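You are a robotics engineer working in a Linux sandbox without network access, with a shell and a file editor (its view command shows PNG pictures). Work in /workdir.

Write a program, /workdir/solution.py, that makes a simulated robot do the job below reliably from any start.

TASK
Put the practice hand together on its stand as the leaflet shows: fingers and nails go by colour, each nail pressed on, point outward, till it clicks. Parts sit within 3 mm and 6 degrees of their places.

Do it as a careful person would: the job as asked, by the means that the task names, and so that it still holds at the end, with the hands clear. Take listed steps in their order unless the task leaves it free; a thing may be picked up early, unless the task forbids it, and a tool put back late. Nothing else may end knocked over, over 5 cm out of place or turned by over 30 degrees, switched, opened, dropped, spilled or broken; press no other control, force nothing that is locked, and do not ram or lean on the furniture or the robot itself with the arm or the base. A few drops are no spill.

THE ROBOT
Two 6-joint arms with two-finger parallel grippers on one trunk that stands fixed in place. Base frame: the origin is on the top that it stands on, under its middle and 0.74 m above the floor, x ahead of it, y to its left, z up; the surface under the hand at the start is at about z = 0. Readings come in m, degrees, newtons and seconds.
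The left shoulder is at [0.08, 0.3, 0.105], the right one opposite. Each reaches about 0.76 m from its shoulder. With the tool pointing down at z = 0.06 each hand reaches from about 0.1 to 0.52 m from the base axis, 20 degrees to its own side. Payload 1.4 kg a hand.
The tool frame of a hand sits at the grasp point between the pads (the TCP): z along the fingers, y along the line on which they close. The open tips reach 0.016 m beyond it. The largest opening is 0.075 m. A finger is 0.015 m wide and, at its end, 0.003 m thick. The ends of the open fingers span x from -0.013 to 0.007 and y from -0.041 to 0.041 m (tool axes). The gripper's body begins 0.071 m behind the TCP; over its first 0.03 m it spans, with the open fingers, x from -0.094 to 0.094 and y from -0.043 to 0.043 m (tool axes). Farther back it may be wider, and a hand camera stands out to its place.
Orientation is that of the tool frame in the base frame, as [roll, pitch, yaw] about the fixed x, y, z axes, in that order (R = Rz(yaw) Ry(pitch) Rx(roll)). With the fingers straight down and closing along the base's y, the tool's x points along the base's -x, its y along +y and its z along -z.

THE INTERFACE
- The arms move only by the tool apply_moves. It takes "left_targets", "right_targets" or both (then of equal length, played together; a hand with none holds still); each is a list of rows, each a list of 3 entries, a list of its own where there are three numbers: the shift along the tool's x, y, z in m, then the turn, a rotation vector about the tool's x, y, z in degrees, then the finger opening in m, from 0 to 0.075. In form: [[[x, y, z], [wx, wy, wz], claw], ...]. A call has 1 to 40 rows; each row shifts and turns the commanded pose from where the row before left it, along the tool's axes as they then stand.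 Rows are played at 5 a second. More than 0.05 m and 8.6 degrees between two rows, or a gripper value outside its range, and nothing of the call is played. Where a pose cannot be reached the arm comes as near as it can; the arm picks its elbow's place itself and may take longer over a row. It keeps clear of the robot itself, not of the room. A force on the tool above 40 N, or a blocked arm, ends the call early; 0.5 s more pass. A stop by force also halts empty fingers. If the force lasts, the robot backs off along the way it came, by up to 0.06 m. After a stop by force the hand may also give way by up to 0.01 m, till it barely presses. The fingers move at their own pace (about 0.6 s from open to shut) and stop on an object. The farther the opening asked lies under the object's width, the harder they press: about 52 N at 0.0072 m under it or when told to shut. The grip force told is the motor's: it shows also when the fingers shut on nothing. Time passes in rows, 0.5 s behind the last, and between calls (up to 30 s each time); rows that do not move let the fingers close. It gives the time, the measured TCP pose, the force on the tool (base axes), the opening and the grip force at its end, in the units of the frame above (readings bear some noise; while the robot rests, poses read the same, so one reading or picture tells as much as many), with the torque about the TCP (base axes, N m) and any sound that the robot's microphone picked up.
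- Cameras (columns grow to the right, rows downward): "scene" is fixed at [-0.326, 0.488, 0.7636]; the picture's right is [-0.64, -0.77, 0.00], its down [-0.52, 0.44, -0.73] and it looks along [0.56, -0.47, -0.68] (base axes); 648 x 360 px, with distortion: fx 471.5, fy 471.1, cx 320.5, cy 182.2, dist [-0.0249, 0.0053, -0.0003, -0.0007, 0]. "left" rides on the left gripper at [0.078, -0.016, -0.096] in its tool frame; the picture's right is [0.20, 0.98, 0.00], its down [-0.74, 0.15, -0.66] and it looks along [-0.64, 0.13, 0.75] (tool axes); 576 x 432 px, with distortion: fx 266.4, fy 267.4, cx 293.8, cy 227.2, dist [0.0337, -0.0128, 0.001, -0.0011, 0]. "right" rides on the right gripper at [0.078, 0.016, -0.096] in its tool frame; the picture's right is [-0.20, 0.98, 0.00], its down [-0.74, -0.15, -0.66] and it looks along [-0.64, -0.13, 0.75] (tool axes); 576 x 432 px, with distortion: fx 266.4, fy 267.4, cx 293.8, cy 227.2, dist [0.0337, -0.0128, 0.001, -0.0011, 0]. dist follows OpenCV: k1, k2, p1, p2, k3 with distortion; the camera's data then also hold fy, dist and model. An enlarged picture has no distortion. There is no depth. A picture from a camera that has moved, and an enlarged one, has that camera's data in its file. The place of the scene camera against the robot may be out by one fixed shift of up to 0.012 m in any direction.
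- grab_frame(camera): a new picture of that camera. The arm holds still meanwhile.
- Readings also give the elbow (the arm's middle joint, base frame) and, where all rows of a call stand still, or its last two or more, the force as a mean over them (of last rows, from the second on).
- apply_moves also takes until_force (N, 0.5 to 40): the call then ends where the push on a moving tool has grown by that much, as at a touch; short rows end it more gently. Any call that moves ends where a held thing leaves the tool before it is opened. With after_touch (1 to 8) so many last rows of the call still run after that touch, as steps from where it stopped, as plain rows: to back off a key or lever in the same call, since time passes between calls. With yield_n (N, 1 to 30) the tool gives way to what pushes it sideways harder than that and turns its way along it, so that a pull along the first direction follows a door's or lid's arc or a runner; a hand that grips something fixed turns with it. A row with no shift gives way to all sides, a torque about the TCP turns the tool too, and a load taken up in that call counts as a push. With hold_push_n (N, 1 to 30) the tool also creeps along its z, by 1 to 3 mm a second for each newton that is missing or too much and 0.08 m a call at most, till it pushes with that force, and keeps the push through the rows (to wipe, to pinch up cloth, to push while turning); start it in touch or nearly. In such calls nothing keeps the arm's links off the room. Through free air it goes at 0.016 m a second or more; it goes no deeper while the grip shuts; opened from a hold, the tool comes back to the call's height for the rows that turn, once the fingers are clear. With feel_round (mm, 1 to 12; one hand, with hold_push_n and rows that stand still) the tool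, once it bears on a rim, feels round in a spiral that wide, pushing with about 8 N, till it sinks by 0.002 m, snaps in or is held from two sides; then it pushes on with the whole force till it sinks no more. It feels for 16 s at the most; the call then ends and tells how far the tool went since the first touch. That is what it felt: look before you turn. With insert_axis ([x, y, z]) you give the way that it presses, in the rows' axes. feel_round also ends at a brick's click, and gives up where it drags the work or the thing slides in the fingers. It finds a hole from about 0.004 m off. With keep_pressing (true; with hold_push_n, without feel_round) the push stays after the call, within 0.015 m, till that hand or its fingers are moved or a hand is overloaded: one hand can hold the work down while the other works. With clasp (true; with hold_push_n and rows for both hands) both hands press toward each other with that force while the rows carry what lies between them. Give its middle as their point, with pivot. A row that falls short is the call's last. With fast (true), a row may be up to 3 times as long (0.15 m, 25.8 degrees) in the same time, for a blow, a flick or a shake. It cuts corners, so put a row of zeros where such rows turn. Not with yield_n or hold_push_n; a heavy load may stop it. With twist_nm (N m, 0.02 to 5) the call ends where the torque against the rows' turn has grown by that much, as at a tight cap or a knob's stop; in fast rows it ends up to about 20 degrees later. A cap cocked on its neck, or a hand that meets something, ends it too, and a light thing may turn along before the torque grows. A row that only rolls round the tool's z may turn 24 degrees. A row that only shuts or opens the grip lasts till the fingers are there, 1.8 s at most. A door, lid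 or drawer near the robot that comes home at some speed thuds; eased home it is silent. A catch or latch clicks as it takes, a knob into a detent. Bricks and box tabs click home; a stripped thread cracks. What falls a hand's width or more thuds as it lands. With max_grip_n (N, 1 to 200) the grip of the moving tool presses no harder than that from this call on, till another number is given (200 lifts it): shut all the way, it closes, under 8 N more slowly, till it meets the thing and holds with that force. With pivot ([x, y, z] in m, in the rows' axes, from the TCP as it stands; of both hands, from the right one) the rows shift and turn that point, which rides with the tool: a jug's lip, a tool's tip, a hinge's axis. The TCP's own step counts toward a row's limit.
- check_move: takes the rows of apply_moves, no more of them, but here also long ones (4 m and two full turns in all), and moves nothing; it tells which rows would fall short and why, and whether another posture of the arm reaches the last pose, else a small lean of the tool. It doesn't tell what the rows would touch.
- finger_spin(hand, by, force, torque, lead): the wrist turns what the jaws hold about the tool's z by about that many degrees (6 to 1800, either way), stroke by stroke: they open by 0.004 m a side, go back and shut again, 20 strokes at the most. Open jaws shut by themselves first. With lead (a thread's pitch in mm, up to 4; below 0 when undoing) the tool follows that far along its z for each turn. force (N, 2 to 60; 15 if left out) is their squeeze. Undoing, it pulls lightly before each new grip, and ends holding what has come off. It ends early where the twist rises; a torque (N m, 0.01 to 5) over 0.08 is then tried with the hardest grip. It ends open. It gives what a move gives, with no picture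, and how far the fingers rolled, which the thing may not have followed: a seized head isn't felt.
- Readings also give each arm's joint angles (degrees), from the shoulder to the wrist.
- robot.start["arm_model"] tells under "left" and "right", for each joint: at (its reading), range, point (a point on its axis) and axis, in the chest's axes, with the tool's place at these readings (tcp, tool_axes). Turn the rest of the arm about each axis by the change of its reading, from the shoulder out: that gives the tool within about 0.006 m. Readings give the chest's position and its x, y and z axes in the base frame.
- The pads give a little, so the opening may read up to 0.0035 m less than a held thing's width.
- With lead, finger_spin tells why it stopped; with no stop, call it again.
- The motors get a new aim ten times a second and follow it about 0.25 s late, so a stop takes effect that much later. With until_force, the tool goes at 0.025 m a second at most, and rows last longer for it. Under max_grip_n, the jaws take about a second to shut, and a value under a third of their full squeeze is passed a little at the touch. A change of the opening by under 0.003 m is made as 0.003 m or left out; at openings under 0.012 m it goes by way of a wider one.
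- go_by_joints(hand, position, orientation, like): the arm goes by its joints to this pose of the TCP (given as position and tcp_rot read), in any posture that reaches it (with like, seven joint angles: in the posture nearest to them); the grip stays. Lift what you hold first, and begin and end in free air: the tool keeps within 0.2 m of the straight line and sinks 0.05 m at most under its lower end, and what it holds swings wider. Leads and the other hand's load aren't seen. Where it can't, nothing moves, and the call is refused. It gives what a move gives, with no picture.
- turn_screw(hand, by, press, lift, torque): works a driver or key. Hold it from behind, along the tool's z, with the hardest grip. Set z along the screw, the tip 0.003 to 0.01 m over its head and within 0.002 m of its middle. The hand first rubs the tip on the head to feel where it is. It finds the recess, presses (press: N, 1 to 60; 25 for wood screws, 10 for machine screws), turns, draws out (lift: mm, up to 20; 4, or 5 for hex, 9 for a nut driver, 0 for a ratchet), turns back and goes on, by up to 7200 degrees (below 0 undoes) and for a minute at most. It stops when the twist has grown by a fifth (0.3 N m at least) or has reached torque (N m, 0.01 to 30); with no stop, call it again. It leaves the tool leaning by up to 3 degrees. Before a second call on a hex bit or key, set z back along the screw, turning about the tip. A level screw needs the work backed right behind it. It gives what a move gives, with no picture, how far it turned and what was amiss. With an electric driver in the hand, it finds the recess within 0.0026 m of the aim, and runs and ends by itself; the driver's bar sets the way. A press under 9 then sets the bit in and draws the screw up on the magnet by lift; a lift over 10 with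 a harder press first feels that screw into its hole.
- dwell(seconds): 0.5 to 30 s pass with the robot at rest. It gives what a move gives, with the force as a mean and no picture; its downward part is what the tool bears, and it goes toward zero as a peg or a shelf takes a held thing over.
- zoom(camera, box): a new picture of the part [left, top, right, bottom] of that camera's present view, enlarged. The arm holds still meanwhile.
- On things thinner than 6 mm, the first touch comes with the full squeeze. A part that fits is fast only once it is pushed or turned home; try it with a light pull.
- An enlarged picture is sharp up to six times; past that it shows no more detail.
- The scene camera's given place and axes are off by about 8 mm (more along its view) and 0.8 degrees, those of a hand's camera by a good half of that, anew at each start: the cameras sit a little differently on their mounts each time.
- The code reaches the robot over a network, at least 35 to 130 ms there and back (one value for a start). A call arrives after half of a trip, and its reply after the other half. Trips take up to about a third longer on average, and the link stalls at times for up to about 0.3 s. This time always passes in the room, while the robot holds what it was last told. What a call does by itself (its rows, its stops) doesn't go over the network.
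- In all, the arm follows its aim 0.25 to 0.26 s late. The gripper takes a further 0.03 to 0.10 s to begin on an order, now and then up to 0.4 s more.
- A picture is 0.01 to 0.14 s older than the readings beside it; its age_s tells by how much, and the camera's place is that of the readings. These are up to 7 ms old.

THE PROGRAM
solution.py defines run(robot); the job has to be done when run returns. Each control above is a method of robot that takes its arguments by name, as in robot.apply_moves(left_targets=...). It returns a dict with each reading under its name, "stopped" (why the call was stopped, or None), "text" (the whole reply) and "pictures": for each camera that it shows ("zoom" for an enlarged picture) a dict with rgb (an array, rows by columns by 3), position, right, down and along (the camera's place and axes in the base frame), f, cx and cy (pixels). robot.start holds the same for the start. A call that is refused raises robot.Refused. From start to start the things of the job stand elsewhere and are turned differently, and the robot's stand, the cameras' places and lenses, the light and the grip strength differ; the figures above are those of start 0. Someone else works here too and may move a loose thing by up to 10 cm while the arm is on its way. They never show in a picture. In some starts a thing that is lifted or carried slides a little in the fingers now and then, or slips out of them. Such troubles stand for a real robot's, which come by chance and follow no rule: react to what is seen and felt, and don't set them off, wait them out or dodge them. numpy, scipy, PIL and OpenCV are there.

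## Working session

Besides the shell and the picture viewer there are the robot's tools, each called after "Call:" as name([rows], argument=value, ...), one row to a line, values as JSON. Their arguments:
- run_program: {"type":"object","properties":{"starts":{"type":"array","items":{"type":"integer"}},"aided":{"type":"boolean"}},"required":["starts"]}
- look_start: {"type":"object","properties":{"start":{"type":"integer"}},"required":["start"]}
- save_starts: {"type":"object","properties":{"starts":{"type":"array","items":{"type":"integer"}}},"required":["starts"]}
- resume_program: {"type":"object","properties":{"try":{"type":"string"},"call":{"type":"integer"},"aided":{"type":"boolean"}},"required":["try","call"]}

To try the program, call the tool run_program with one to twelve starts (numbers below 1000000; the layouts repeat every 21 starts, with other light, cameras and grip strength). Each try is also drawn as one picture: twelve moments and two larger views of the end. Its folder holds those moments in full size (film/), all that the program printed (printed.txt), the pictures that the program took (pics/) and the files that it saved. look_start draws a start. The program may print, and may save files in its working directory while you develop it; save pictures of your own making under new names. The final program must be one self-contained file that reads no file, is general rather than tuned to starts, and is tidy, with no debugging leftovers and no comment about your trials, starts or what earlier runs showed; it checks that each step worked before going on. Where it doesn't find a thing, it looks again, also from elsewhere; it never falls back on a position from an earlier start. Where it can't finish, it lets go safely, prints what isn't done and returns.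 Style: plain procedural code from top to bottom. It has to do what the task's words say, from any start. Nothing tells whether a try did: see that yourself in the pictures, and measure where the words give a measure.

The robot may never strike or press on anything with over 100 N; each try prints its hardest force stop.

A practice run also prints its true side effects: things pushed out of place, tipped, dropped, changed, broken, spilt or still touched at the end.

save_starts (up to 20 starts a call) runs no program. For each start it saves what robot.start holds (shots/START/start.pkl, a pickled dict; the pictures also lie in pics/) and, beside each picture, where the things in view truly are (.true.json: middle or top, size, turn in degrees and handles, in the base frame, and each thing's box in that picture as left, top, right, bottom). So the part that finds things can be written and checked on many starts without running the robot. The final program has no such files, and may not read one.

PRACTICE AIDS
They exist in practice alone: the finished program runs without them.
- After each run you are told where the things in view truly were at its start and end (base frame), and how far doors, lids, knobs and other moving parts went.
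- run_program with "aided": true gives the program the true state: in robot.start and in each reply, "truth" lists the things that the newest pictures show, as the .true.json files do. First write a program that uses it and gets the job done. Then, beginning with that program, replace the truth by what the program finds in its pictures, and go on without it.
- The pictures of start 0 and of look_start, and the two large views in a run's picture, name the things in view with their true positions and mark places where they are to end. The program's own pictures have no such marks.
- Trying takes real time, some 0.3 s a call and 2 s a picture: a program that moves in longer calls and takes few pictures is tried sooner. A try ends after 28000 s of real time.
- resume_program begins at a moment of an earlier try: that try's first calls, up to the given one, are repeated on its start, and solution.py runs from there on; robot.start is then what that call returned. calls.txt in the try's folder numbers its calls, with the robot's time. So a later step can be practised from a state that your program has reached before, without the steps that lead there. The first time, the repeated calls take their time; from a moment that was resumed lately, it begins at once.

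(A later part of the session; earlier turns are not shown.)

```bash
cd /workdir && cat src/86*.py src/90*.py src/95*.py
```

```text
# ---------------------------------------------------------------- parts that lie badly

def tab_grasps():
    """Tool poses that take a nail that lies on its back by its tab, and what each costs."""
    turns, tilts, leans = combinations((-90, 90), np.arange(-27, 28, 9), (-8, 0, 8))
    tools = shift(0, TAB_MIDDLE * MM, -MM) @ spin(Y, np.pi) @ jaw_poses(turns * DEG, tilts * DEG, leans * DEG, 0.01)
    return tools, (tilts / 20) ** 2 + (leans / 16) ** 2


def meeting(job, plan, giver, taker):
    """Where a held nail can change hands, low over the table, and the grasp by which it is then taken."""
    body, count = giver.load, 30000
    places = job.random.uniform((0.2, -0.12, 0.04), (0.5, 0.12, 0.12), (count, 3))
    poses = nudged(shift(*places.T), np.c_[0 * places, Rotation.random(count, random_state=job.random).as_rotvec()])
    q = readings_for(giver, poses @ np.array([inverse(body.pose), inverse(body.pose) @ shift(z=-STANDOFF)])[:, None])
    usable = joint_room(q).min(0) > 6 * DEG
    usable[usable] = clearance(plan.room, giver, q[0, usable], 0.01, wide=True)[1] > 0.025
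    poses = poses[usable]
    facing = (body.pose @ plan.grasps)[:, Z, Z]
    suits = (facing < np.cos(125 * DEG)) & (np.abs(plan.grasps[:, Z, Y]) < 0.01)
    grasps, costs = plan.grasps[suits], plan.held[job.arms.index(taker)][suits] + 2 * facing[suits]
    q = readings_for(taker, poses[:, None] @ np.array([grasps, grasps @ shift(z=-STANDOFF)])[:, None])
    usable = joint_room(q).min(0) > 6 * DEG
    usable[usable] = clearance(plan.room, taker, q[0, usable], 0.025, wide=True)[1] > 0.025
    costs = np.where(usable, costs + 25 * poses[:, None, Z, 3], np.inf)
    if not np.isfinite(costs).any():
        raise Setback("the hands cannot meet")
    pose, grasp = np.unravel_index(costs.argmin(), costs.shape)
    return poses[pose], grasps[grasp]


def hand_over(job, plan, giver):
    """Hand a nail that is held by its tab to the other arm, which takes it as usual."""
    body, taker = giver.load, other_arm(job, giver)
    pose, grasp = meeting(job, plan, giver, taker)
    travel(job, giver, readings_for(giver, pose @ inverse(body.pose)))
    check_load(job, giver)
    taker.grip = opening_for(HANDLING["nail"].width)
    travel(job, taker, readings_for(taker, place_of(body) @ grasp @ shift(z=-STANDOFF)))
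    for back in (0.025, 0.001):
        expect(job, taker, body)
        glide(job, taker, place_of(body) @ grasp @ shift(z=-back), 0.006)
    look_at(job, taker.camera, body)
    home_in(job, taker, PAD, carry(place_of(body) @ grasp, [PAD])[0], 0.5 * MM)
    take_hold(job, taker, body, HANDLING["nail"].width)
    giver.load = None
    set_opening(job, giver, (TAB_WIDTH + 2.5) * MM)
    glide(job, giver, tool_pose(giver) @ shift(z=-STANDOFF), 0.006)
    check_load(job, taker)


PINCH_DROP = 0.013
DRAG_FORCE = 12


def pinch_sites(body):
    """Frames in a part, with y across two sides that face away from each other; its width, and the most slant, at each."""
    across, upright = spin(Z, np.pi / 2), spin(X, np.pi / 2)
    if body.kind == "palm":
        sites = [((x, y, 12), spin(Z, (angle + 90) * DEG), width, 55 if width < 10 else 35) for x, y, angle, width in PALM_PINCHES]
    elif body.kind == "finger":
        sites = [((0, share * SLOT_PLACES[body.colour], 7.7), turn, width, 35)
                 for share in (0.5, 0.7) for turn, width in ((across, 17), (upright, 15.4))]
    else:
        sites = [((0, 0, 1.5), np.eye(4), 27.7, 35), ((0, -2.5, 1), across, 15.3, 25),
                 ((0, TAB_MIDDLE, -3), across, TAB_WIDTH, 20), ((0, TAB_MIDDLE, 0.3), upright, 12.2, 15)]
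    frames = [shift(*np.array(place) * MM) @ turn @ spin(Z, half) for place, turn, _, _ in sites for half in (0, np.pi)]
    widths, limits = np.repeat([site[2:] for site in sites], 2, 0).T
    return np.array(frames), widths * MM, limits * DEG


def gap_to_part(body, points):
    """How far points lie outside a part, where the palm's sockets and their slots count as outside."""
    gaps = gap_to_solids(body.shape.solids, points)
    for colour in COLOURS if body.kind == "palm" else ():
        x, y, _ = np.moveaxis(carry(inverse(seat_on_palm(colour)), points), -1, 0)
        gaps = np.max([gaps, SOCKET_RADIUS * MM - np.hypot(x, y), np.minimum(SOCKET_MOUTH * MM / 2 - np.abs(x), y)], 0)
    return gaps


def pinch_merits(room, arm, body, tools, widths, openings, slants, limits):
    """The least of the margins by which pinches can be made, in mm or degrees; tools are in the part's frame."""
    q = readings_for(arm, np.array([body.pose, raised(body.pose, PINCH_DROP)])[:, None, None] @ tools)
    merits = joint_room(q).min(0) / DEG - 100
    usable = merits > -100
    tools, openings = tools[usable], openings[usable]
    widths, slants, limits = (each[usable] for each in np.broadcast_arrays(widths, slants, limits))
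    bites = carry(tools, PAD + np.multiply.outer(widths / 2 - 2.5 * MM, [(0, -1, 0), (0, 1, 0)]))
    openings = np.array([openings, widths / np.cos(slants) + 7 * MM])
    jaws = carry(tools, jaw_points(openings))
    higher_tip = np.max([carry(body.pose, jaw)[..., Z].min(-1) for jaw in np.split(jaws[0], 2, 1)], 0)
    margins = np.array([merits[usable] + 100, clearance(room, arm, q[0, usable], openings[0])[0] / MM + 1,
                        gap_to_part(body, jaws).min((0, 2)) / MM, 0.5 - gap_to_part(body, bites).max(-1) / MM,
                        (0.8 * corners_of(body)[:, Z].max() - higher_tip) / MM, (limits - slants) / (10 * DEG)])
    merits[usable] = -np.log(np.exp(-np.maximum(margins, -80)).sum(0))
    return merits


def best_pinch(job, room, arm, body):
    """Search every site for its best pinch, by keeping the better ones of many and varying them."""
    sites, widths, limits = (each[:, None] for each in pinch_sites(body))
    low, high = np.array([(-10 * MM, -6 * MM, -0.8, -0.8, -np.pi, 7 * MM), (10 * MM, 6 * MM, 0.8, 0.8, np.pi, 16 * MM)])
    trials = job.random.uniform(low, high, (len(sites), 1500, 6))
    for share in np.geomspace(0.15, 0.01, 12):
        along, up, turns, leans, tilts, spare = np.moveaxis(trials, -1, 0)
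        slants = np.hypot(turns, leans)
        openings = np.minimum(widths / np.cos(slants) + spare, WIDE_OPEN)
        tools = sites @ shift(along, 0, up) @ spin(Z, turns) @ spin(X, leans) @ spin(Y, tilts + np.pi) @ shift(*-PAD)
        merits = pinch_merits(room, arm, body, tools, widths, openings, slants, limits)
        kept = np.take_along_axis(trials, np.argsort(-merits)[:, :12, None], 1)
        steps = job.random.normal(0, share, (len(sites), 240, 6)) * np.minimum(high - low, 1.2)
        trials = np.hstack([kept, np.clip(np.repeat(kept, 20, 1) + steps, low, high)])
    best = np.unravel_index(merits.argmax(), merits.shape)
    return Record(arm=arm, merit=merits[best], site=sites[best[0], 0], grasp=tools[best], opening=openings[best])


def slide_for(job, room, body):
    """The shift along a clear stretch of table that best begins a part's way to an arm; None if there is little to gain."""
    crowded = cv2.dilate(((room.heights > 0) | ~job.table).astype(np.uint8), disc(12 * MM / FINE)[1])
    crowded |= cv2.distanceTransform((room.heights < 0.04).astype(np.uint8), cv2.DIST_L2, 5) * FINE < 0.03
    places, place = map_points(COARSE), body.pose[:3, 3]
    tolls = crowded[cells_of(places[:, :, None] + carry(body.pose, body.shape.points) - place, FINE)].mean(-1)
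    distances = np.min([length(places - arm.foot) for arm in job.arms], 0)
    near = 0.635 - 0.01 * sum(len(arm.failures) for arm in job.arms)
    to_go = 0.3 * np.maximum(distances, 0.5) + 1.5 * np.maximum(distances - near, 0) + 2 * tolls
    for _ in range(50):
        to_go = np.minimum(to_go, -grey_dilation(-to_go, structure=-0.2 * COARSE * np.sqrt(disc(1)[0])) + 0.1 * tolls)
    angles, spans = combinations(np.arange(0, 360, 5) * DEG, np.linspace(0, 0.16, 9))
    slides = spans[:, None] * np.c_[np.cos(angles), np.sin(angles), 0 * spans]
    swept = cells_of(place + np.multiply.outer(np.linspace(0.1, 1.1, 12), slides), COARSE)
    costs = to_go[cells_of(place + slides, COARSE)] + spans * (0.1 + 20 * tolls[swept].mean(0))
    H.map = Record(crowded=crowded, to_go=to_go, gain=costs[0] - costs.min())
    return slides[costs.argmin()] if costs.min() < costs[0] - 0.004 else None


def drag(job, plan, palm, slide):
    """Slide the palm to a better place, with a corner of the shut jaws pressed into one of its holes."""
    count, room = 20000, survey_room(job)
    turns, leans, rolls = job.random.uniform((-np.pi, 0, -np.pi), (np.pi, 62 * DEG, np.pi), (count, 3)).T
    tools = spin(Z, turns) @ spin(X, leans) @ spin(Z, rolls) @ DOWN
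    ends = carry(tools, jaw_points(0.0))
    ends = ends[np.arange(count), ends[..., Z].argmin(1)]
    tools = shift(0, job.random.choice(HOLES, count) * MM, (PALM_TOP - 2) * MM) @ shift(*-ends.T) @ tools
    along = shift(*np.outer(slide, (0, 0.5, 1)))[:, None] @ palm.pose @ tools
    costs = [strain(room, arm, palm, raised(along[0], 3 * MM), JOINT_RESERVE / 2, shut=True)
             + strain(plan.room, arm, palm, along[1:], JOINT_RESERVE / 2, shut=True).sum(0) for arm in job.arms]
    arm, tool = cheapest(job, costs + 4 * np.maximum(tools[:, Z, X], -0.5), tools)
    say('drag', arm.side, slide * 1000, euler(tool), tr(palm))
    reach_down(job, arm, palm, tool, 0.0, 6 * MM)
    start, palm.seen, job.stand.seen = tool_pose(arm), False, False
    end, way = shift(*slide) @ start, unit(slide)
    for pull in (0, 2):
        push(job, arm, [start] * 2, TIP, pull * way - DRAG_FORCE * UP)
    say('pressed', tr(palm), spot_at(arm, TIP) * 1000)
    push(job, arm, line_between(start, end, 0.005), TIP, 3 * way - DRAG_FORCE * UP)
    say('dragged', tr(palm), spot_at(arm, TIP) * 1000)
    for pull in np.arange(4, 10):
        if (end - tool_pose(arm))[:3, 3] @ way > 8 * MM:
            push(job, arm, [end] * 2, TIP, pull * way - DRAG_FORCE * UP)
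            say('pulled', pull, tr(palm), spot_at(arm, TIP) * 1000)
    push(job, arm, [tool_pose(arm)] * 2, TIP, 0 * UP)
    assume(job, palm, shift(*(tool_pose(arm) - start)[:2, 3]) @ palm.pose, spread(25, 25, 1, 1, 1, 15))
    rise(job, arm, 0.04)


def pinch(job, plan, body):
    """Pick up a part that no usual grasp reaches by any piece of it, just to put it down elsewhere."""
    best = max((best_pinch(job, plan.room, arm, body) for arm in job.arms), key=lambda each: each.merit)
    say('pinch', best.arm.side, 'merit %.1f opening %.0f' % (best.merit, best.opening * 1000), euler(best.grasp), carry(best.grasp, [PAD]) * 1000)
    doubtful = best.merit < 1.2 + len(best.arm.failures) / 2
    slide = slide_for(job, plan.room, body) if body is job.palm and doubtful else None
    if slide is not None:
        drag(job, plan, body, slide)
        return
    if best.merit < -2.5:
        raise Setback(f"the {body.name} is out of reach")
    arm = best.arm
    reach_down(job, arm, body, best.grasp, best.opening, PINCH_DROP if body.kind == "palm" else 0)
    say('down', mmdeg(step_between(body.pose @ best.grasp, tool_pose(arm))), tr(body))
    if spot_at(arm, PAD)[Z] - carry(body.pose @ best.grasp, [PAD])[0, Z] > 4 * MM:
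        raise Setback(f"the jaws stand on the {body.name}")
    shut_on(job, arm, body, 2 * MM, best.opening, 50 if body.kind == "palm" else 25)
    square_up(body, best.site)
    arm.misses = 50
    rise(job, arm, HANDLING[body.kind].rise)
    check_load(job, arm)
    say('lifted', tr(body), best.arm.opening * 1000)

# ---------------------------------------------------------------- the job

def new_camera(job, name):
    picture = job.robot.start["pictures"][name]
    camera = new_body(job, name, "camera")
    camera.focal, camera.centre = picture["f"], np.array([picture["cx"], picture["cy"]])
    camera.size = np.array(picture["rgb"].shape[1::-1], float)
    camera.nominal, camera.gains, camera.brightness = picture_pose(picture), np.ones(3, np.float32), 0.55
    return camera


def add_arm(job, side, foot):
    start = job.robot.start
    read, base = read_pose(start, side), shift(*foot, SHOULDER_HEIGHT)
    opening = float(np.clip(start[side + "_opening"], 0, WIDE_OPEN))
    q = joints_for(base, read)
    arm = Record(side=side, foot=np.r_[foot, 0], base=base, q=q, aim=q, lead=USUAL_LEAD, band=FRICTION_BAND, adrift=True,
                 play=np.zeros(6), errors=np.r_[np.zeros(12), USUAL_FOOTING], opening=opening, grip=opening,
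                 slots=claim_slots(job, np.r_[BIAS_SPREAD, SLACK_SPREAD, FOOTING_SPREAD]), load=None, width=0.0, gape=opening, misses=0, tried=None, failures=[],
                 angles=start[side + "_joint angles"])
    job.arms.append(arm)
    arm.jaws = new_body(job, side + " jaws", "jaws")
    assume(job, arm.jaws, np.eye(4), np.zeros(6), arm)
    learn(job, job.trunk, arm.jaws, read, certainty(2.5, 2.5, 2.5, np.inf, np.inf, np.inf))
    arm.camera = new_camera(job, side)
    arm.camera.nominal = inverse(read) @ arm.camera.nominal
    assume(job, arm.camera, arm.camera.nominal, spread(5, 5, 5, 0.4, 0.4, 0.4), arm)


def new_job(robot):
    job = Record(robot=robot, covariance=np.zeros((0, 0)), bodies=[], arms=[], time=0.0, handled=0, ground=[],
                 random=np.random.default_rng(0))
    job.trunk = new_body(job, "trunk", "trunk", trunk_shape())
    job.trunk.pose = np.eye(4)
    add_arm(job, "left", (0.06, 0.3))
    add_arm(job, "right", (0.06, -0.3))
    job.scene = new_camera(job, "scene")
    assume(job, job.scene, job.scene.nominal, spread(10, 10, 10, 0.7, 0.7, 0.7))
    job.leaflet = new_body(job, "leaflet", "leaflet", leaflet_shape())
    job.stand = new_body(job, "stand", "stand", stand_shape())
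    job.holder = new_body(job, "tip holder", "holder", holder_shape())
    job.palm = new_body(job, "palm", "palm", palm_shape())
    job.fingers = [new_body(job, colour + " finger", "finger", finger_shape(colour), colour) for colour in COLOURS]
    job.nails = [new_body(job, colour + " nail", "nail", nail_shape(colour), colour) for colour in COLOURS]
    job.palm.parent, job.palm.seat = job.stand, seat_on_stand()
    for finger, nail in zip(job.fingers, job.nails):
        finger.parent, finger.seat = job.palm, seat_on_palm(finger.colour)
        nail.parent, nail.seat = finger, seat_on_finger(nail.colour)
    job.part, job.parts = job.palm, [job.palm] + job.fingers + job.nails
    job.things = [job.leaflet, job.stand, job.holder] + job.parts
    job.table = hull_map(np.array([arm.foot for arm in job.arms]), 0.03)
    map_free_space(job)
    return job


# ---------------------------------------------------------------- the steps

STEP_TIME = 600
JOB_TIME = 3600


def advance(job, body):
    """Take the next step with a part. True once it is seen in its place."""
    if not any(body is each for each in job.things):
        return True
    job.part = body
    for each in (body.parent, body):
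        if not each.seen and not each.hand:
            find(job, each)
    offset, was_seated, body.seated = offset_of(body), body.seated, in_seat(body) and not body.hand
    say('advance', body.name, mmdeg(offset), 'seated', body.seated, 'clicked', body.clicked, tr(body))
    if was_seated and not body.seated:
        body.seated, body.seen, body.parent.seen = True, False, False
    elif body.parent is not job.stand and not body.parent.seated:
        clear_away(job, body.hand) if body.hand else advance(job, body.parent)
    elif body.seated and body.kind == "nail":
        (merge_nail if body.clicked else press_home)(job, body)
    elif body.seated and offset[Z] < 3 * MM and (body is job.palm or abs(offset[5]) < (2 + body.nudges / 2) * DEG):
        return True
    elif not body.hand and caught(body) and (body.seated or body.nudges < 3):
        straighten(job, body)
    else:
        move(job, body)
    return False


def merge_nail(job, nail):
    """From its click on, a nail is seen and handled as a part of its finger."""
    nail.parent.shape = finger_shape(nail.colour, inverse(nail.parent.pose) @ nail.pose)
    nail.pose, job.things = None, [body for body in job.things if body is not nail]


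def take_up(job, plan, body):
    """Pick up a part in the way that suits how it lies."""
    grasps, costs, width = plan.grasps, plan.held, HANDLING[body.kind].width
    if body.kind == "nail" and body.pose[Z, Z] < -0.5:
        (grasps, costs), width = tab_grasps(), TAB_WIDTH * MM
    costs = costs + np.array([strain(plan.room, arm, body, body.pose @ grasps) for arm in job.arms])
    if body.kind == "nail" and abs(body.pose[Z, X]) > 0.45 or not np.isfinite(costs).any():
        pinch(job, plan, body)
    else:
        arm, grasp = cheapest(job, costs, grasps)
        say('pick', arm.side, euler(grasp), 'cost %.1f' % costs.min())
        pick(job, arm, body, grasp, width)


def move(job, body):
    plan = plan_for(job, body)
    if not body.hand:
        take_up(job, plan, body)
    if not body.hand:
        return
    if body.kind == "nail" and body.pose[Z, Z] > 0.5 and body.hand.width < 2 * TAB_WIDTH * MM and body.hand.misses < 3:
        body.hand.misses += 1
        hand_over(job, plan, body.hand)
    deliver(job, plan, body.hand)


def recover(job):
    """Free the hands from whatever they touch."""
    for arm in job.arms:
        if arm.load is not None and (arm.load.clicked or in_seat(arm.load)):
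            let_go(job, arm)
        elif tool_pose(arm)[Z, 3] < 0.08:
            if arm.load is None and arm.grip == 0:
                set_opening(job, arm, arm.opening + 8 * MM)
            rise(job, arm, 0.03)


def persist(job, step, subject, tries):
    """Repeat a step until it reports that it is done, freeing the hands after each setback."""
    troubled, end = False, job.time + STEP_TIME
    for arm in job.arms:
        arm.failures = []
    for _ in range(tries):
        for arm in job.arms:
            arm.tried = None
        if job.time > end:
            break
        try:
            if troubled:
                troubled = False
                recover(job)
            if step(job, subject):
                return True
        except (Setback, job.robot.Refused) as setback:
            print(f"Setback: {setback}.")
            say('SETBACK', setback)
            troubled = True
            for arm in job.arms:
                arm.failures += [] if arm.tried is None else [arm.tried]
    return False


def wake(job, arm):
    """Draw an arm in without swinging it, find where its camera sits, and lift it above all that may stand about."""
    renew_aim(job, arm)
    pass_through(job, arm, [np.r_[arm.q[0], LOOKOUT[1:]]])
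    calibrate_camera(job, arm)
    pass_through(job, arm, [np.r_[arm.q[0], PERCH[1:]], parking(arm)])
    return True


def take_stock(job, things):
    """Look about until all things have been glimpsed. The leaflet is the one that the arms must know of."""
    return any(all(body.pose is not None for body in things) for _ in search(job, None)) or job.leaflet.pose is not None


def learn_arm(job, arm):
    """Learn an arm's errors by looking at the same things in several postures, first from afar."""
    landmarks = [body for body in [job.stand, job.palm] + job.fingers if body.pose is not None]
    nearest = sorted(landmarks, key=lambda body: abs(length(body.pose[:3, 3] - arm.foot) - 0.33))[:3]
    used = []
    park(job, other_arm(job, arm))
    for body, distance in zip(nearest + nearest, (0.33, 0.26, 0.22, 0.22, 0.22)):
        direction = take_vantage(job, arm, corners_of(body), distance, used)
        if direction is not None:
            used.append(direction)
            survey(job, wide_view(job, arm.camera, 1))
            look_at(job, arm.camera, body)
    return True


def check_hand(job, parts):
    """Look over the parts on the stand from two sides. What does not show in its place counts as unseen."""
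    used, unseen = [], list(parts)
    for body in parts:
        loosen(job, body, spread(0.5, 0.5, 0.5, 0.5, 0.5, 1.5))
    for _ in range(2):
        camera = go_to_look(job, np.vstack([corners_of(body) for body in parts]), 0.22, used, 55 * DEG)
        for body in parts:
            if look_at(job, camera, body):
                unseen = [each for each in unseen if each is not body]
    for body in unseen:
        body.seen = False
    return True


def clear_away(job, arm):
    if arm.load is not None:
        plan = plan_for(job, arm.load)
        arm.misses = np.inf
        deliver(job, plan, arm)
    park(job, arm)
    return True


def assemble(job):
    """Put each part in its place in the leaflet's order. Returns those that are."""
    done = []
    for body in job.parts:
        if body is job.palm or any(body.parent is each for each in done):
            if persist(job, advance, body, 24 if job.time < JOB_TIME else 1):
                done.append(body)
                say('DONE', body.name, toff(body))
            else:
                say('FAILED', body.name, toff(body))
                for arm in job.arms:
                    persist(job, clear_away, arm, 3)
            checkpoint(job)
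    return done


def run(robot):
    job, done = new_job(robot), []
    if all(persist(job, wake, arm, 3) for arm in job.arms) and persist(job, take_stock, job.things, 2):
        for arm in job.arms:
            persist(job, learn_arm, arm, 2)
        checkpoint(job)
        for _ in range(4):
            handled = job.handled
            done = assemble(job)
            if not done or job.handled == handled or job.time > JOB_TIME:
                break
            persist(job, check_hand, [body for body in done if body.pose is not None], 2)
    for arm in job.arms:
        persist(job, clear_away, arm, 3)
    missing = [body.name for body in job.parts if not any(body is each for each in done)]
    print("Not in place: " + ", ".join(missing) + "." if missing else "The hand is together.")
```

```bash
cd /workdir && cat src/60*.py src/70*.py
```

```text
# ---------------------------------------------------------------- moving
# The joints are springs with dry friction: each comes to rest a little short of its aim. How much
# is learnt as the arm moves, and a push is made by leading the aims farther beyond the joints.

def read_pose(reply, side):
    turn = Rotation.from_euler("xyz", reply[side + "_tcp_rot"], degrees=True)
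    return frame(turn.as_matrix(), reply[side + "_position"])


def read_joints(arm, tool):
    """Joint angles from a read tool pose. The angles that are told settle what the pose leaves vague."""
    q, (swing, lean, _, elbow, wrist, neck, roll) = joints_for(arm.base, tool), arm.angles
    mirror = -np.sign(arm.foot[Y])
    told = np.array([mirror * swing, lean, elbow, wrist, mirror * (neck - 90), mirror * roll]) * DEG
    slopes = step_between(tool, links(arm.base, q + 1e-6 * np.eye(6))[-1]) / 1e-6 * DEG / spread(1, 1, 1, 0.4, 0.4, 0.4)
    return q + np.linalg.solve(slopes @ slopes.T + np.eye(6), told - q)


def note_reading(job, arm, reply, on_the_way=()):
    arm.angles, arm.opening = reply[arm.side + "_joint angles"], max(reply[arm.side + "_opening"], 0.0)
    reached = read_joints(arm, read_pose(reply, arm.side))
    note_joints(job, arm, np.array([q for q in on_the_way if abs(q[0] - reached[0]) > DEG] + [reached]))


def rows_for(arm, aims):
    """Rows that lead from the present aim through joint aims, split where they would be too long."""
    corners = np.vstack([arm.aim, aims])
    tools = links(arm.base, corners)[-1]
    steps = step_between(tools[:-1], tools[1:])
    counts = np.maximum(length(steps[:, :3]) / 0.042, length(steps[:, 3:]) / (7.5 * DEG)).astype(int) + 1
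    between = [np.linspace(start, end, count + 1)[1:] for start, end, count in zip(corners, aims, counts)]
    tools = links(arm.base, np.vstack([arm.aim] + between))[-1]
    steps = step_between(np.eye(4), inverse(tools[:-1]) @ tools[1:])
    return [[step[:3].tolist(), (step[3:] / DEG).tolist(), float(arm.grip)] for step in steps]


def listen(job, reply):
    """Note the time of a reply, and whether the part at hand was heard to click."""
    job.time = reply.get("t", job.time)
    job.part.clicked |= any(sound in str(reply.get("heard", "")) for sound in ("snap", "click"))
    return reply


def renew_aim(job, arm):
    """Rows are steps from the robot's aim, so give it an aim that is known, right where the arm is."""
    aim, arm.adrift = arm.q + USUAL_LEAD, False
    tool = links(arm.base, aim)[-1]
    try:
        reply = job.robot.go_by_joints(
            hand=arm.side, position=tool[:3, 3].tolist(), like=list(arm.angles),
            orientation=Rotation.from_matrix(tool[:3, :3]).as_euler("xyz", degrees=True).tolist())
    except job.robot.Refused as refusal:
        say('REFUSED', refusal)
        return
    arm.aim, arm.lead = aim, USUAL_LEAD
    note_reading(job, arm, reply)
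    say('renewed', arm.side, ((arm.aim - arm.q) / DEG).round(2).tolist())


def send(job, arm, aims, **options):
    """Play joint aims in one call, and see that it ran to its end with the load still in the jaws."""
    reply = listen(job, job.robot.apply_moves(**{arm.side + "_targets": rows_for(arm, aims)}, **options))
    stopped, fell_short = reply["stopped"], "out of reach" in reply["text"]
    note_reading(job, arm, reply, [] if stopped or fell_short else aims[:-1])
    arm.aim = arm.q if stopped else aims[-1]
    for each in job.arms:
        each.adrift |= bool(stopped)
    if fell_short and not stopped:
        renew_aim(job, arm)
    if arm.load is not None and ("left the tool" in str(stopped) or arm.opening < arm.width / 2 - 2 * MM):
        body = arm.load
        detach(job, arm, np.zeros(6))
        raise Setback(f"the {body.name} slipped out of the jaws")
    if stopped or fell_short:
        raise Setback(f"the {arm.side} arm stopped short")


def band_of(arm, q):
    """How far friction holds each joint from its aim. The shoulder's grows as the arm stretches out."""
    reach = length((links(arm.base, q)[2][..., :3, 3] - arm.foot)[..., :2])
    return arm.band * np.maximum(reach[..., None] / 0.32, 0.5) ** np.array([0, 1, 0, 0, 0, 0])


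def lead_of(arm, q):
    """How far the aims have to lead the joints, with the weight of the load."""
    if arm.load is None:
        return arm.lead
    return arm.lead + HANDLING[arm.load.kind].weight * point_slopes(arm, arm.load.pose[:3, 3], q)[Z] / STIFFNESS


def learn_friction(arm, turned, ways):
    """Fit the band in which friction holds each joint to where the joint has come to rest."""
    ways = np.where(ways != 0, ways, np.sign(turned) * (np.abs(turned) > 0.1 * DEG))
    lag, band = arm.aim - arm.q - lead_of(arm, arm.q), band_of(arm, arm.q)
    beyond = lag - np.where(ways != 0, ways * band, np.clip(lag, -band, band))
    gain = 0.6 if np.abs(turned).max() < 10 * DEG else 0.3
    arm.lead = np.clip(arm.lead + np.where(ways != 0, gain, 1) * np.clip(beyond, -0.6 * DEG, 0.6 * DEG), -2 * DEG, 2 * DEG)
    arm.band = np.clip(arm.band + 0.15 * ways * beyond * (gain > 0.5), 0.7 * FRICTION_BAND, 1.5 * FRICTION_BAND)


def follow(job, arm, path, free=True):
    """Move through read joint angles, a row for each."""
    aims, ways, before, start = [], np.zeros(6), arm.q, arm.q
    for q in path:
        moving = np.abs(q - before) > 0.02 * DEG
        ways, before = np.where(moving, np.sign(q - before), ways), np.where(moving, q, before)
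        aims.append(q + lead_of(arm, q) + ways * band_of(arm, q))
    for first in range(0, len(aims), 30):
        send(job, arm, aims[first:first + 30])
    if free:
        miss = step_between(*links(arm.base, np.array([path[-1], arm.q]))[-1])
        H.misses.append(np.r_[np.abs(arm.q - start).max(), miss, arm.lead, arm.band, start, path[-1], arm.aim, arm.q, H.t])
        if length(miss[:3]) > 0.02 or length(miss[3:]) > 4 * DEG:
            say('DESYNC', arm.side, mmdeg(miss), 'at', arm.q / DEG)
            renew_aim(job, arm)
            raise Setback(f"the {arm.side} arm was held up")
        learn_friction(arm, arm.q - start, ways)


def line_between(start, end, pace):
    """Poses along a straight line from after its start to its end, at most pace metres apart."""
    step = step_between(start, end)
    count = int(max(1, np.ceil(length(step[:3]) / pace), np.ceil(length(step[3:]) / (5 * DEG))))
    return nudged(start, np.linspace(0, 1, count + 1)[1:, None] * step)


def path_through(arm, tools):
    path = readings_for(arm, np.array(tools))
    if joint_room(path).min() < -JOINT_RESERVE:
        raise Setback(f"the {arm.side} arm cannot reach")
    return path


def glide(job, arm, tool, pace=0.015, free=True):
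    """Move the tool along a straight line."""
    follow(job, arm, path_through(arm, line_between(tool_pose(arm), tool, pace)), free)


def sweep(arm, start, end):
    """Joint angles on the way from start to end, eased at both ends and close enough together to be rows."""
    tools = links(arm.base, np.linspace(start, end, 21))[-1]
    steps = step_between(tools[:-1], tools[1:])
    count = int(20 * max(length(steps[:, :3]).max() / 0.03, length(steps[:, 3:]).max() / (6 * DEG))) + 1
    shares = np.r_[0.4, np.arange(1, count), count - 0.4, count] / count
    return start + shares[:, None] * (end - start)


def point_slopes(arm, spot, q=None):
    """How a spot of the tool moves with each joint (3 x 6), where the arm is or at joint angles q."""
    q = arm.q if q is None else q
    places = carry(links(arm.base, q + np.vstack([np.zeros(6), 1e-6 * np.eye(6)]))[-1], [spot])[:, 0]
    return (places[1:] - places[0]).T / 1e-6


def spot_at(arm, spot):
    return carry(tool_pose(arm), [spot])[0]


def home_in(job, arm, spot, target, tolerance, drop=0.0):
    """Bring a spot of the tool to where the shoulder alone would lower it by drop onto a target.

    The wrist and the shoulder are moved first, since they take the finest steps.
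    """
    lead = arm.lead
    for attempt in range(8):
        slopes = point_slopes(arm, spot)
        miss = target - spot_at(arm, spot) + drop * slopes[:, 1] / slopes[Z, 1]
        if attempt > 2 and length(miss) > 5 * MM:
            arm.lead = lead
            raise Setback(f"something is in the way of the {arm.side} hand")
        shares = (slopes * (0.005, 0.3, 0.005, 1, 1, 0)).T
        turns = shares @ np.linalg.solve(slopes @ shares, miss)
        shifts = np.abs(turns) * length(slopes.T) / tolerance / (1, 6 if drop else 1, 1, 1, 1, 1)
        if shifts.max() < 1:
            return
        follow(job, arm, [arm.q + np.clip(turns, -2 * DEG, 2 * DEG) * (shifts > 0.7)])


def sink(job, arm, depth):
    """Lower the tool by the shoulder alone, which leaves the wrist as it was set. What it meets stops it gently."""
    level, downward = spot_at(arm, TIP)[Z] - depth, -np.eye(6)[1] / point_slopes(arm, TIP)[Z, 1]
    follow(job, arm, np.linspace(arm.q, arm.q + depth * downward, 5)[1:], free=False)
    for _ in range(2):
        short = spot_at(arm, TIP)[Z] - level
        if short > 0.7 * MM:
            send(job, arm, [arm.aim + min(short, 4 * MM) * downward] * 2)


def push(job, arm, tools, spot, force):
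    """Lead the tool through poses while a spot of it pushes with a force in N, given in the base's axes."""
    send(job, arm, path_through(arm, tools) + arm.lead + force @ point_slopes(arm, spot) / STIFFNESS)


def press(job, arm, spot, forces):
    """Push straight down with growing forces until the part clicks, then ease off.

    It also ends where the spot skids aside by more than the wrist's give makes it seem to.
    """
    start = tool_pose(arm)

    def bear(force):
        push(job, arm, [raised(start, spot_at(arm, spot)[Z] - carry(start, [spot])[0, Z])] * 2, spot, -force * UP)
        return spot_at(arm, spot) - carry(start, [spot])[0]

    for force in forces:
        moved = bear(force)
        say(' force', force, moved * 1000)
        if moved[Z] < -0.02 or length(moved[:2]) > (3.5 + 0.3 * force) * MM or job.part.clicked:
            break
    bear(0.4 * force)
    bear(0)


def set_opening(job, arm, opening, force=200):
    """Open or shut the jaws where they are, and wait for them."""
    arm.grip = opening
    send(job, arm, np.tile(arm.q + arm.lead, (2 if force > 60 else 7, 1)), max_grip_n=force)


# ---------------------------------------------------------------- room to move

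MAP_CORNER = np.array([-0.3, -0.9])
MAP_SIZE = np.array([1.3, 1.7])
FINE, COARSE = 2 * MM, 10 * MM
TRAVEL_GAP = 0.018
UNKNOWN_HEIGHT = 0.27


def cells_of(points, cell):
    """The map cells under points, as a pair of index arrays."""
    index = ((points[..., :2] - MAP_CORNER) / cell).astype(np.int32)
    return tuple(np.clip(index[..., axis], 0, round(MAP_SIZE[axis] / cell) - 1) for axis in (X, Y))


def map_points(cell):
    """The middles of all map cells, on the table."""
    xs, ys = (MAP_CORNER[axis] + (np.arange(round(MAP_SIZE[axis] / cell)) + 0.5) * cell for axis in (X, Y))
    return np.stack(np.broadcast_arrays(xs[:, None], ys, 0.0), -1)


def disc(radius):
    """Squared distances from the middle, in cells, and which of them lie within a radius."""
    steps = np.arange(-int(radius), int(radius) + 1)
    squares = steps[:, None] ** 2 + steps ** 2
    return squares, (squares <= radius ** 2).astype(np.uint8)


def height_map(job, ignored):
    """How high the known things stand over each fine cell."""
    points = map_points(FINE)
    heights = np.zeros(points.shape[:2], np.float32)
    for body in job.bodies:
        if body.shape is None or body.pose is None or body.hand or any(body is other for other in ignored):
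            continue
        for faces, corners in zip(body.shape.solids, body.shape.parts):
            rows, columns = cells_of(carry(body.pose, corners), FINE)
            patch = np.s_[rows.min():rows.max() + 1, columns.min():columns.max() + 1]
            planes = faces @ inverse(body.pose)
            levels = -(points[patch] @ planes[:, :3].T + planes[:, 3]) / (planes[:, Z] + 1e-9)
            top, bottom = levels[..., planes[:, Z] > -1e-9].min(-1), levels[..., planes[:, Z] <= -1e-9].max(-1)
            heights[patch] = np.maximum(heights[patch], np.where(top >= bottom, top, 0))
    return heights


def survey_room(job, ignored=()):
    """Height maps that the jaws, the gripper's body and the middles of the links have to stay above.

    The wary ones keep more distance from tall things.
    """
    heights = np.maximum(height_map(job, ignored), np.where(job.known, 0, UNKNOWN_HEIGHT).astype(np.float32))
    step = round(COARSE / FINE)
    squares, reach = disc(LINK_RADIUS / COARSE)
    bulge = np.sqrt(np.maximum(LINK_RADIUS ** 2 - squares * COARSE ** 2, 0))
    jaws = cv2.dilate(heights, disc(1)[1])
    room = Record(heights=heights, jaws=np.where(jaws > 0, jaws, -3 * MM), body=[], links=[])
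    for level in (heights, np.maximum(heights, cv2.dilate(heights * (heights > 0.04), disc(0.02 / FINE)[1]))):
        room.body.append(cv2.dilate(level, disc(4)[1]) + 3 * MM)
        coarse = level.reshape(len(level) // step, step, -1, step).max((1, 3))
        room.links.append(grey_dilation(coarse, footprint=reach, structure=bulge))
    return room


def arm_balls(arm, q):
    """Middles of balls that cover an arm at read joint angles, and its tool's pose.

    Of the balls, the first three lie next to the shoulder and the last three cover the gripper.
    """
    shoulder, elbow, _, neck, tool = true_links(arm, q)
    balls = [carry(shoulder, [(0, 0, z) for z in np.linspace(0, UPPER_ARM, 7)]),
             carry(elbow, [(x, 0, FOREARM[1]) for x in np.linspace(0.03, FOREARM[0], 5)]),
             carry(neck, [(-0.03, 0, 0.03), (0, 0, 0.045), (0, 0, 0), (0.04, 0, 0)]),
             carry(tool, [(-0.06, 0, -0.08), (0.07, 0, -0.095), (-0.02, 0, -0.045)])]
    return np.concatenate(balls, -2), tool


def clearance(room, arm, q, opening, cargo=None, wide=False):
    """How far an arm at read joint angles (n x 6) stays from things and itself: plainly, and warily (2 x n).

    Cargo is points in the tool frame. With wide, the jaws keep as far away as the gripper's body.
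    """
    balls, tool = arm_balls(arm, q)
    jaws = jaw_points(opening) if cargo is None else np.vstack([jaw_points(opening), cargo])
    tests = [(balls[:, 3:-3], room.links, COARSE), (carry(tool, GRIPPER_POINTS), room.body, FINE),
             (carry(tool, jaws), room.body if wide else [room.jaws] * 2, FINE)]
    tests = [(points[..., Z], maps, cells_of(points, cell)) for points, maps, cell in tests]
    gaps = np.min([[(levels - heights[cells]).min(-1) for heights in maps] for levels, maps, cells in tests], 0)
    from_upper_arm = length(balls[:, -3:, None] - balls[:, None, :5]).min((1, 2)) - 1.8 * LINK_RADIUS
    from_other_shoulder = length((balls - arm.foot * (1, -1, 1))[..., :2]).min(-1) - 2.7 * LINK_RADIUS
    return np.minimum(gaps, np.minimum(from_upper_arm, from_other_shoulder))


def other_arm(job, arm):
    return next(each for each in job.arms if each is not arm)


def travel_gaps(job, room, arm, q):
    """How far an arm at read joint angles (n x 6) stays from things and from the other arm (2 x n)."""
    other = other_arm(job, arm)
    apart = length(arm_balls(arm, q)[0][:, :, None] - arm_balls(other, other.q)[0]).min((1, 2)) - 2.6 * LINK_RADIUS
    cargo = None if arm.load is None else carry(arm.load.pose, arm.load.shape.points)
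    return np.minimum(apart, clearance(room, arm, q, max(arm.opening, arm.grip), cargo, True))


def plan_travel(job, arm, goal):
    """Read joint angles to sweep through, so as to reach a goal without touching anything; or None."""
    room, ends = survey_room(job), np.array([arm.q, goal])
    end_tips, end_gaps = links(arm.base, ends)[-1][:, :3, 3], travel_gaps(job, room, arm, ends)

    def open_way(start, end):
        """The gap may shrink toward the two ends of the whole way, as far as it is small there."""
        q = np.linspace(start, end, int(np.abs(end - start).max() / (1.5 * DEG)) + 3)
        away = length(links(arm.base, q)[-1][:, None, :3, 3] - end_tips)
        gaps = np.array([np.where(away < 0.08, end_gaps[0], np.maximum(end_gaps[0], 0)),
                         np.where((away < 0.08) & (end_gaps[1] < end_gaps[0]), -1, end_gaps[1])])
        needed = np.minimum((gaps + 0.15 * away).min(-1) - 2 * MM, TRAVEL_GAP)
        return bool((travel_gaps(job, room, arm, q) > needed).all())

    say('END GAP', arm.side, end_gaps[0] * 1000) if end_gaps[0].min() < -0.004 else None
    if open_way(*ends):
        return [goal]
    count = 2000
    swings, postures = job.random.choice([0, 0, 0.25, 0.5, 0.75, 1, 1], (2, count, 1))
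    stops = arm.q + np.hstack([swings] + 5 * [postures]) * (goal - arm.q)
    stops += job.random.uniform(0, 1, (count, 1)) ** 3 * (0, 1, 1, 1, 0, 0) * (PERCH - stops)
    stops += job.random.normal(0, 12 * DEG, (count, 6)) * job.random.uniform(0, 1.5, (count, 1))
    stops = stops[(joint_room(stops) > 0) & (travel_gaps(job, room, arm, stops)[0] > TRAVEL_GAP)]
    trees = [[[end]] for end in ends]
    for stop in stops[np.argsort(effort(stops - arm.q) + effort(stops - goal))[:700]]:
        joins = []
        for tree in trees:
            nearest = sorted(tree[1:], key=lambda way: effort(way[-1] - stop))[:2]
            joins.append(next((way for way in tree[:1] + nearest if open_way(way[-1], stop)), None))
            tree += [joins[-1] + [stop]] if joins[-1] else []
        if all(joins):
            return joins[0][1:] + [stop] + joins[1][::-1]
    return None


def effort(turns):
    return length(turns * (1, 1.5, 1, 0.6, 0.5, 0.3))


def pass_through(job, arm, stops):
    if arm.adrift:
        renew_aim(job, arm)
    follow(job, arm, np.vstack([sweep(arm, start, end) for start, end in zip([arm.q] + stops, stops)]))


def travel(job, arm, goal):
    """Go to read joint angles through free air."""
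    stops = plan_travel(job, arm, goal)
    if stops is None:
        raise Setback(f"the {arm.side} arm finds no free way")
    pass_through(job, arm, stops)


def parking(arm):
    """Drawn up and turned a little outward, away from the other arm's work."""
    return PERCH + (np.sign(arm.foot[Y]) * 25 * DEG, 0, 0, 0, 0, 0)


def park(job, arm):
    if arm.load is None and np.abs(arm.q - parking(arm)).max() > 3 * DEG:
        travel(job, arm, parking(arm))


def take_vantage(job, arm, points, distance, used=(), steepness=50 * DEG):
    """Go to where an arm's camera sees points from about a distance and from none of the used directions."""
    count, middle, room = 5000, points.mean(0), survey_room(job)
    turns, tilts, leans, across, up, away = job.random.uniform(
        (-np.pi, -1.2, -1.1, -0.4, -0.6, 0.8), (np.pi, 0.6, 1.1, 0.4, -0.25, 1.6), (count, 6)).T
    axes = spin(Z, turns) @ DOWN @ spin(Y, tilts) @ spin(X, leans)
    sights = unit(np.c_[across, up, np.ones(count)]) * (away * distance)[:, None]
    tools = shift(*(middle - carry(axes @ arm.camera.pose, sights[:, None])[:, 0]).T) @ axes
    q = readings_for(arm, tools)
    usable = joint_room(q) > 0
    usable[usable] = travel_gaps(job, room, arm, q[usable])[1] > 0.03
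    q, away, eyes = q[usable], away[usable], (tools[usable] @ arm.camera.pose)[:, :3, 3]
    directions = unit(eyes - middle)
    costs = 0.3 * effort(q - arm.q) + 2 * np.abs(away - 1) + 2 * np.abs(np.arcsin(directions[:, Z]) - steepness)
    costs += sum(3 * np.exp(-(length(directions - direction) / 0.6) ** 2) for direction in used)
    for k in np.argsort(costs)[:30]:
        stops = in_sight(job, eyes[k], middle + [(0, 0, 0.03)], [arm.jaws]).all() and plan_travel(job, arm, q[k])
        if stops:
            pass_through(job, arm, stops)
            return directions[k]
    return None
```

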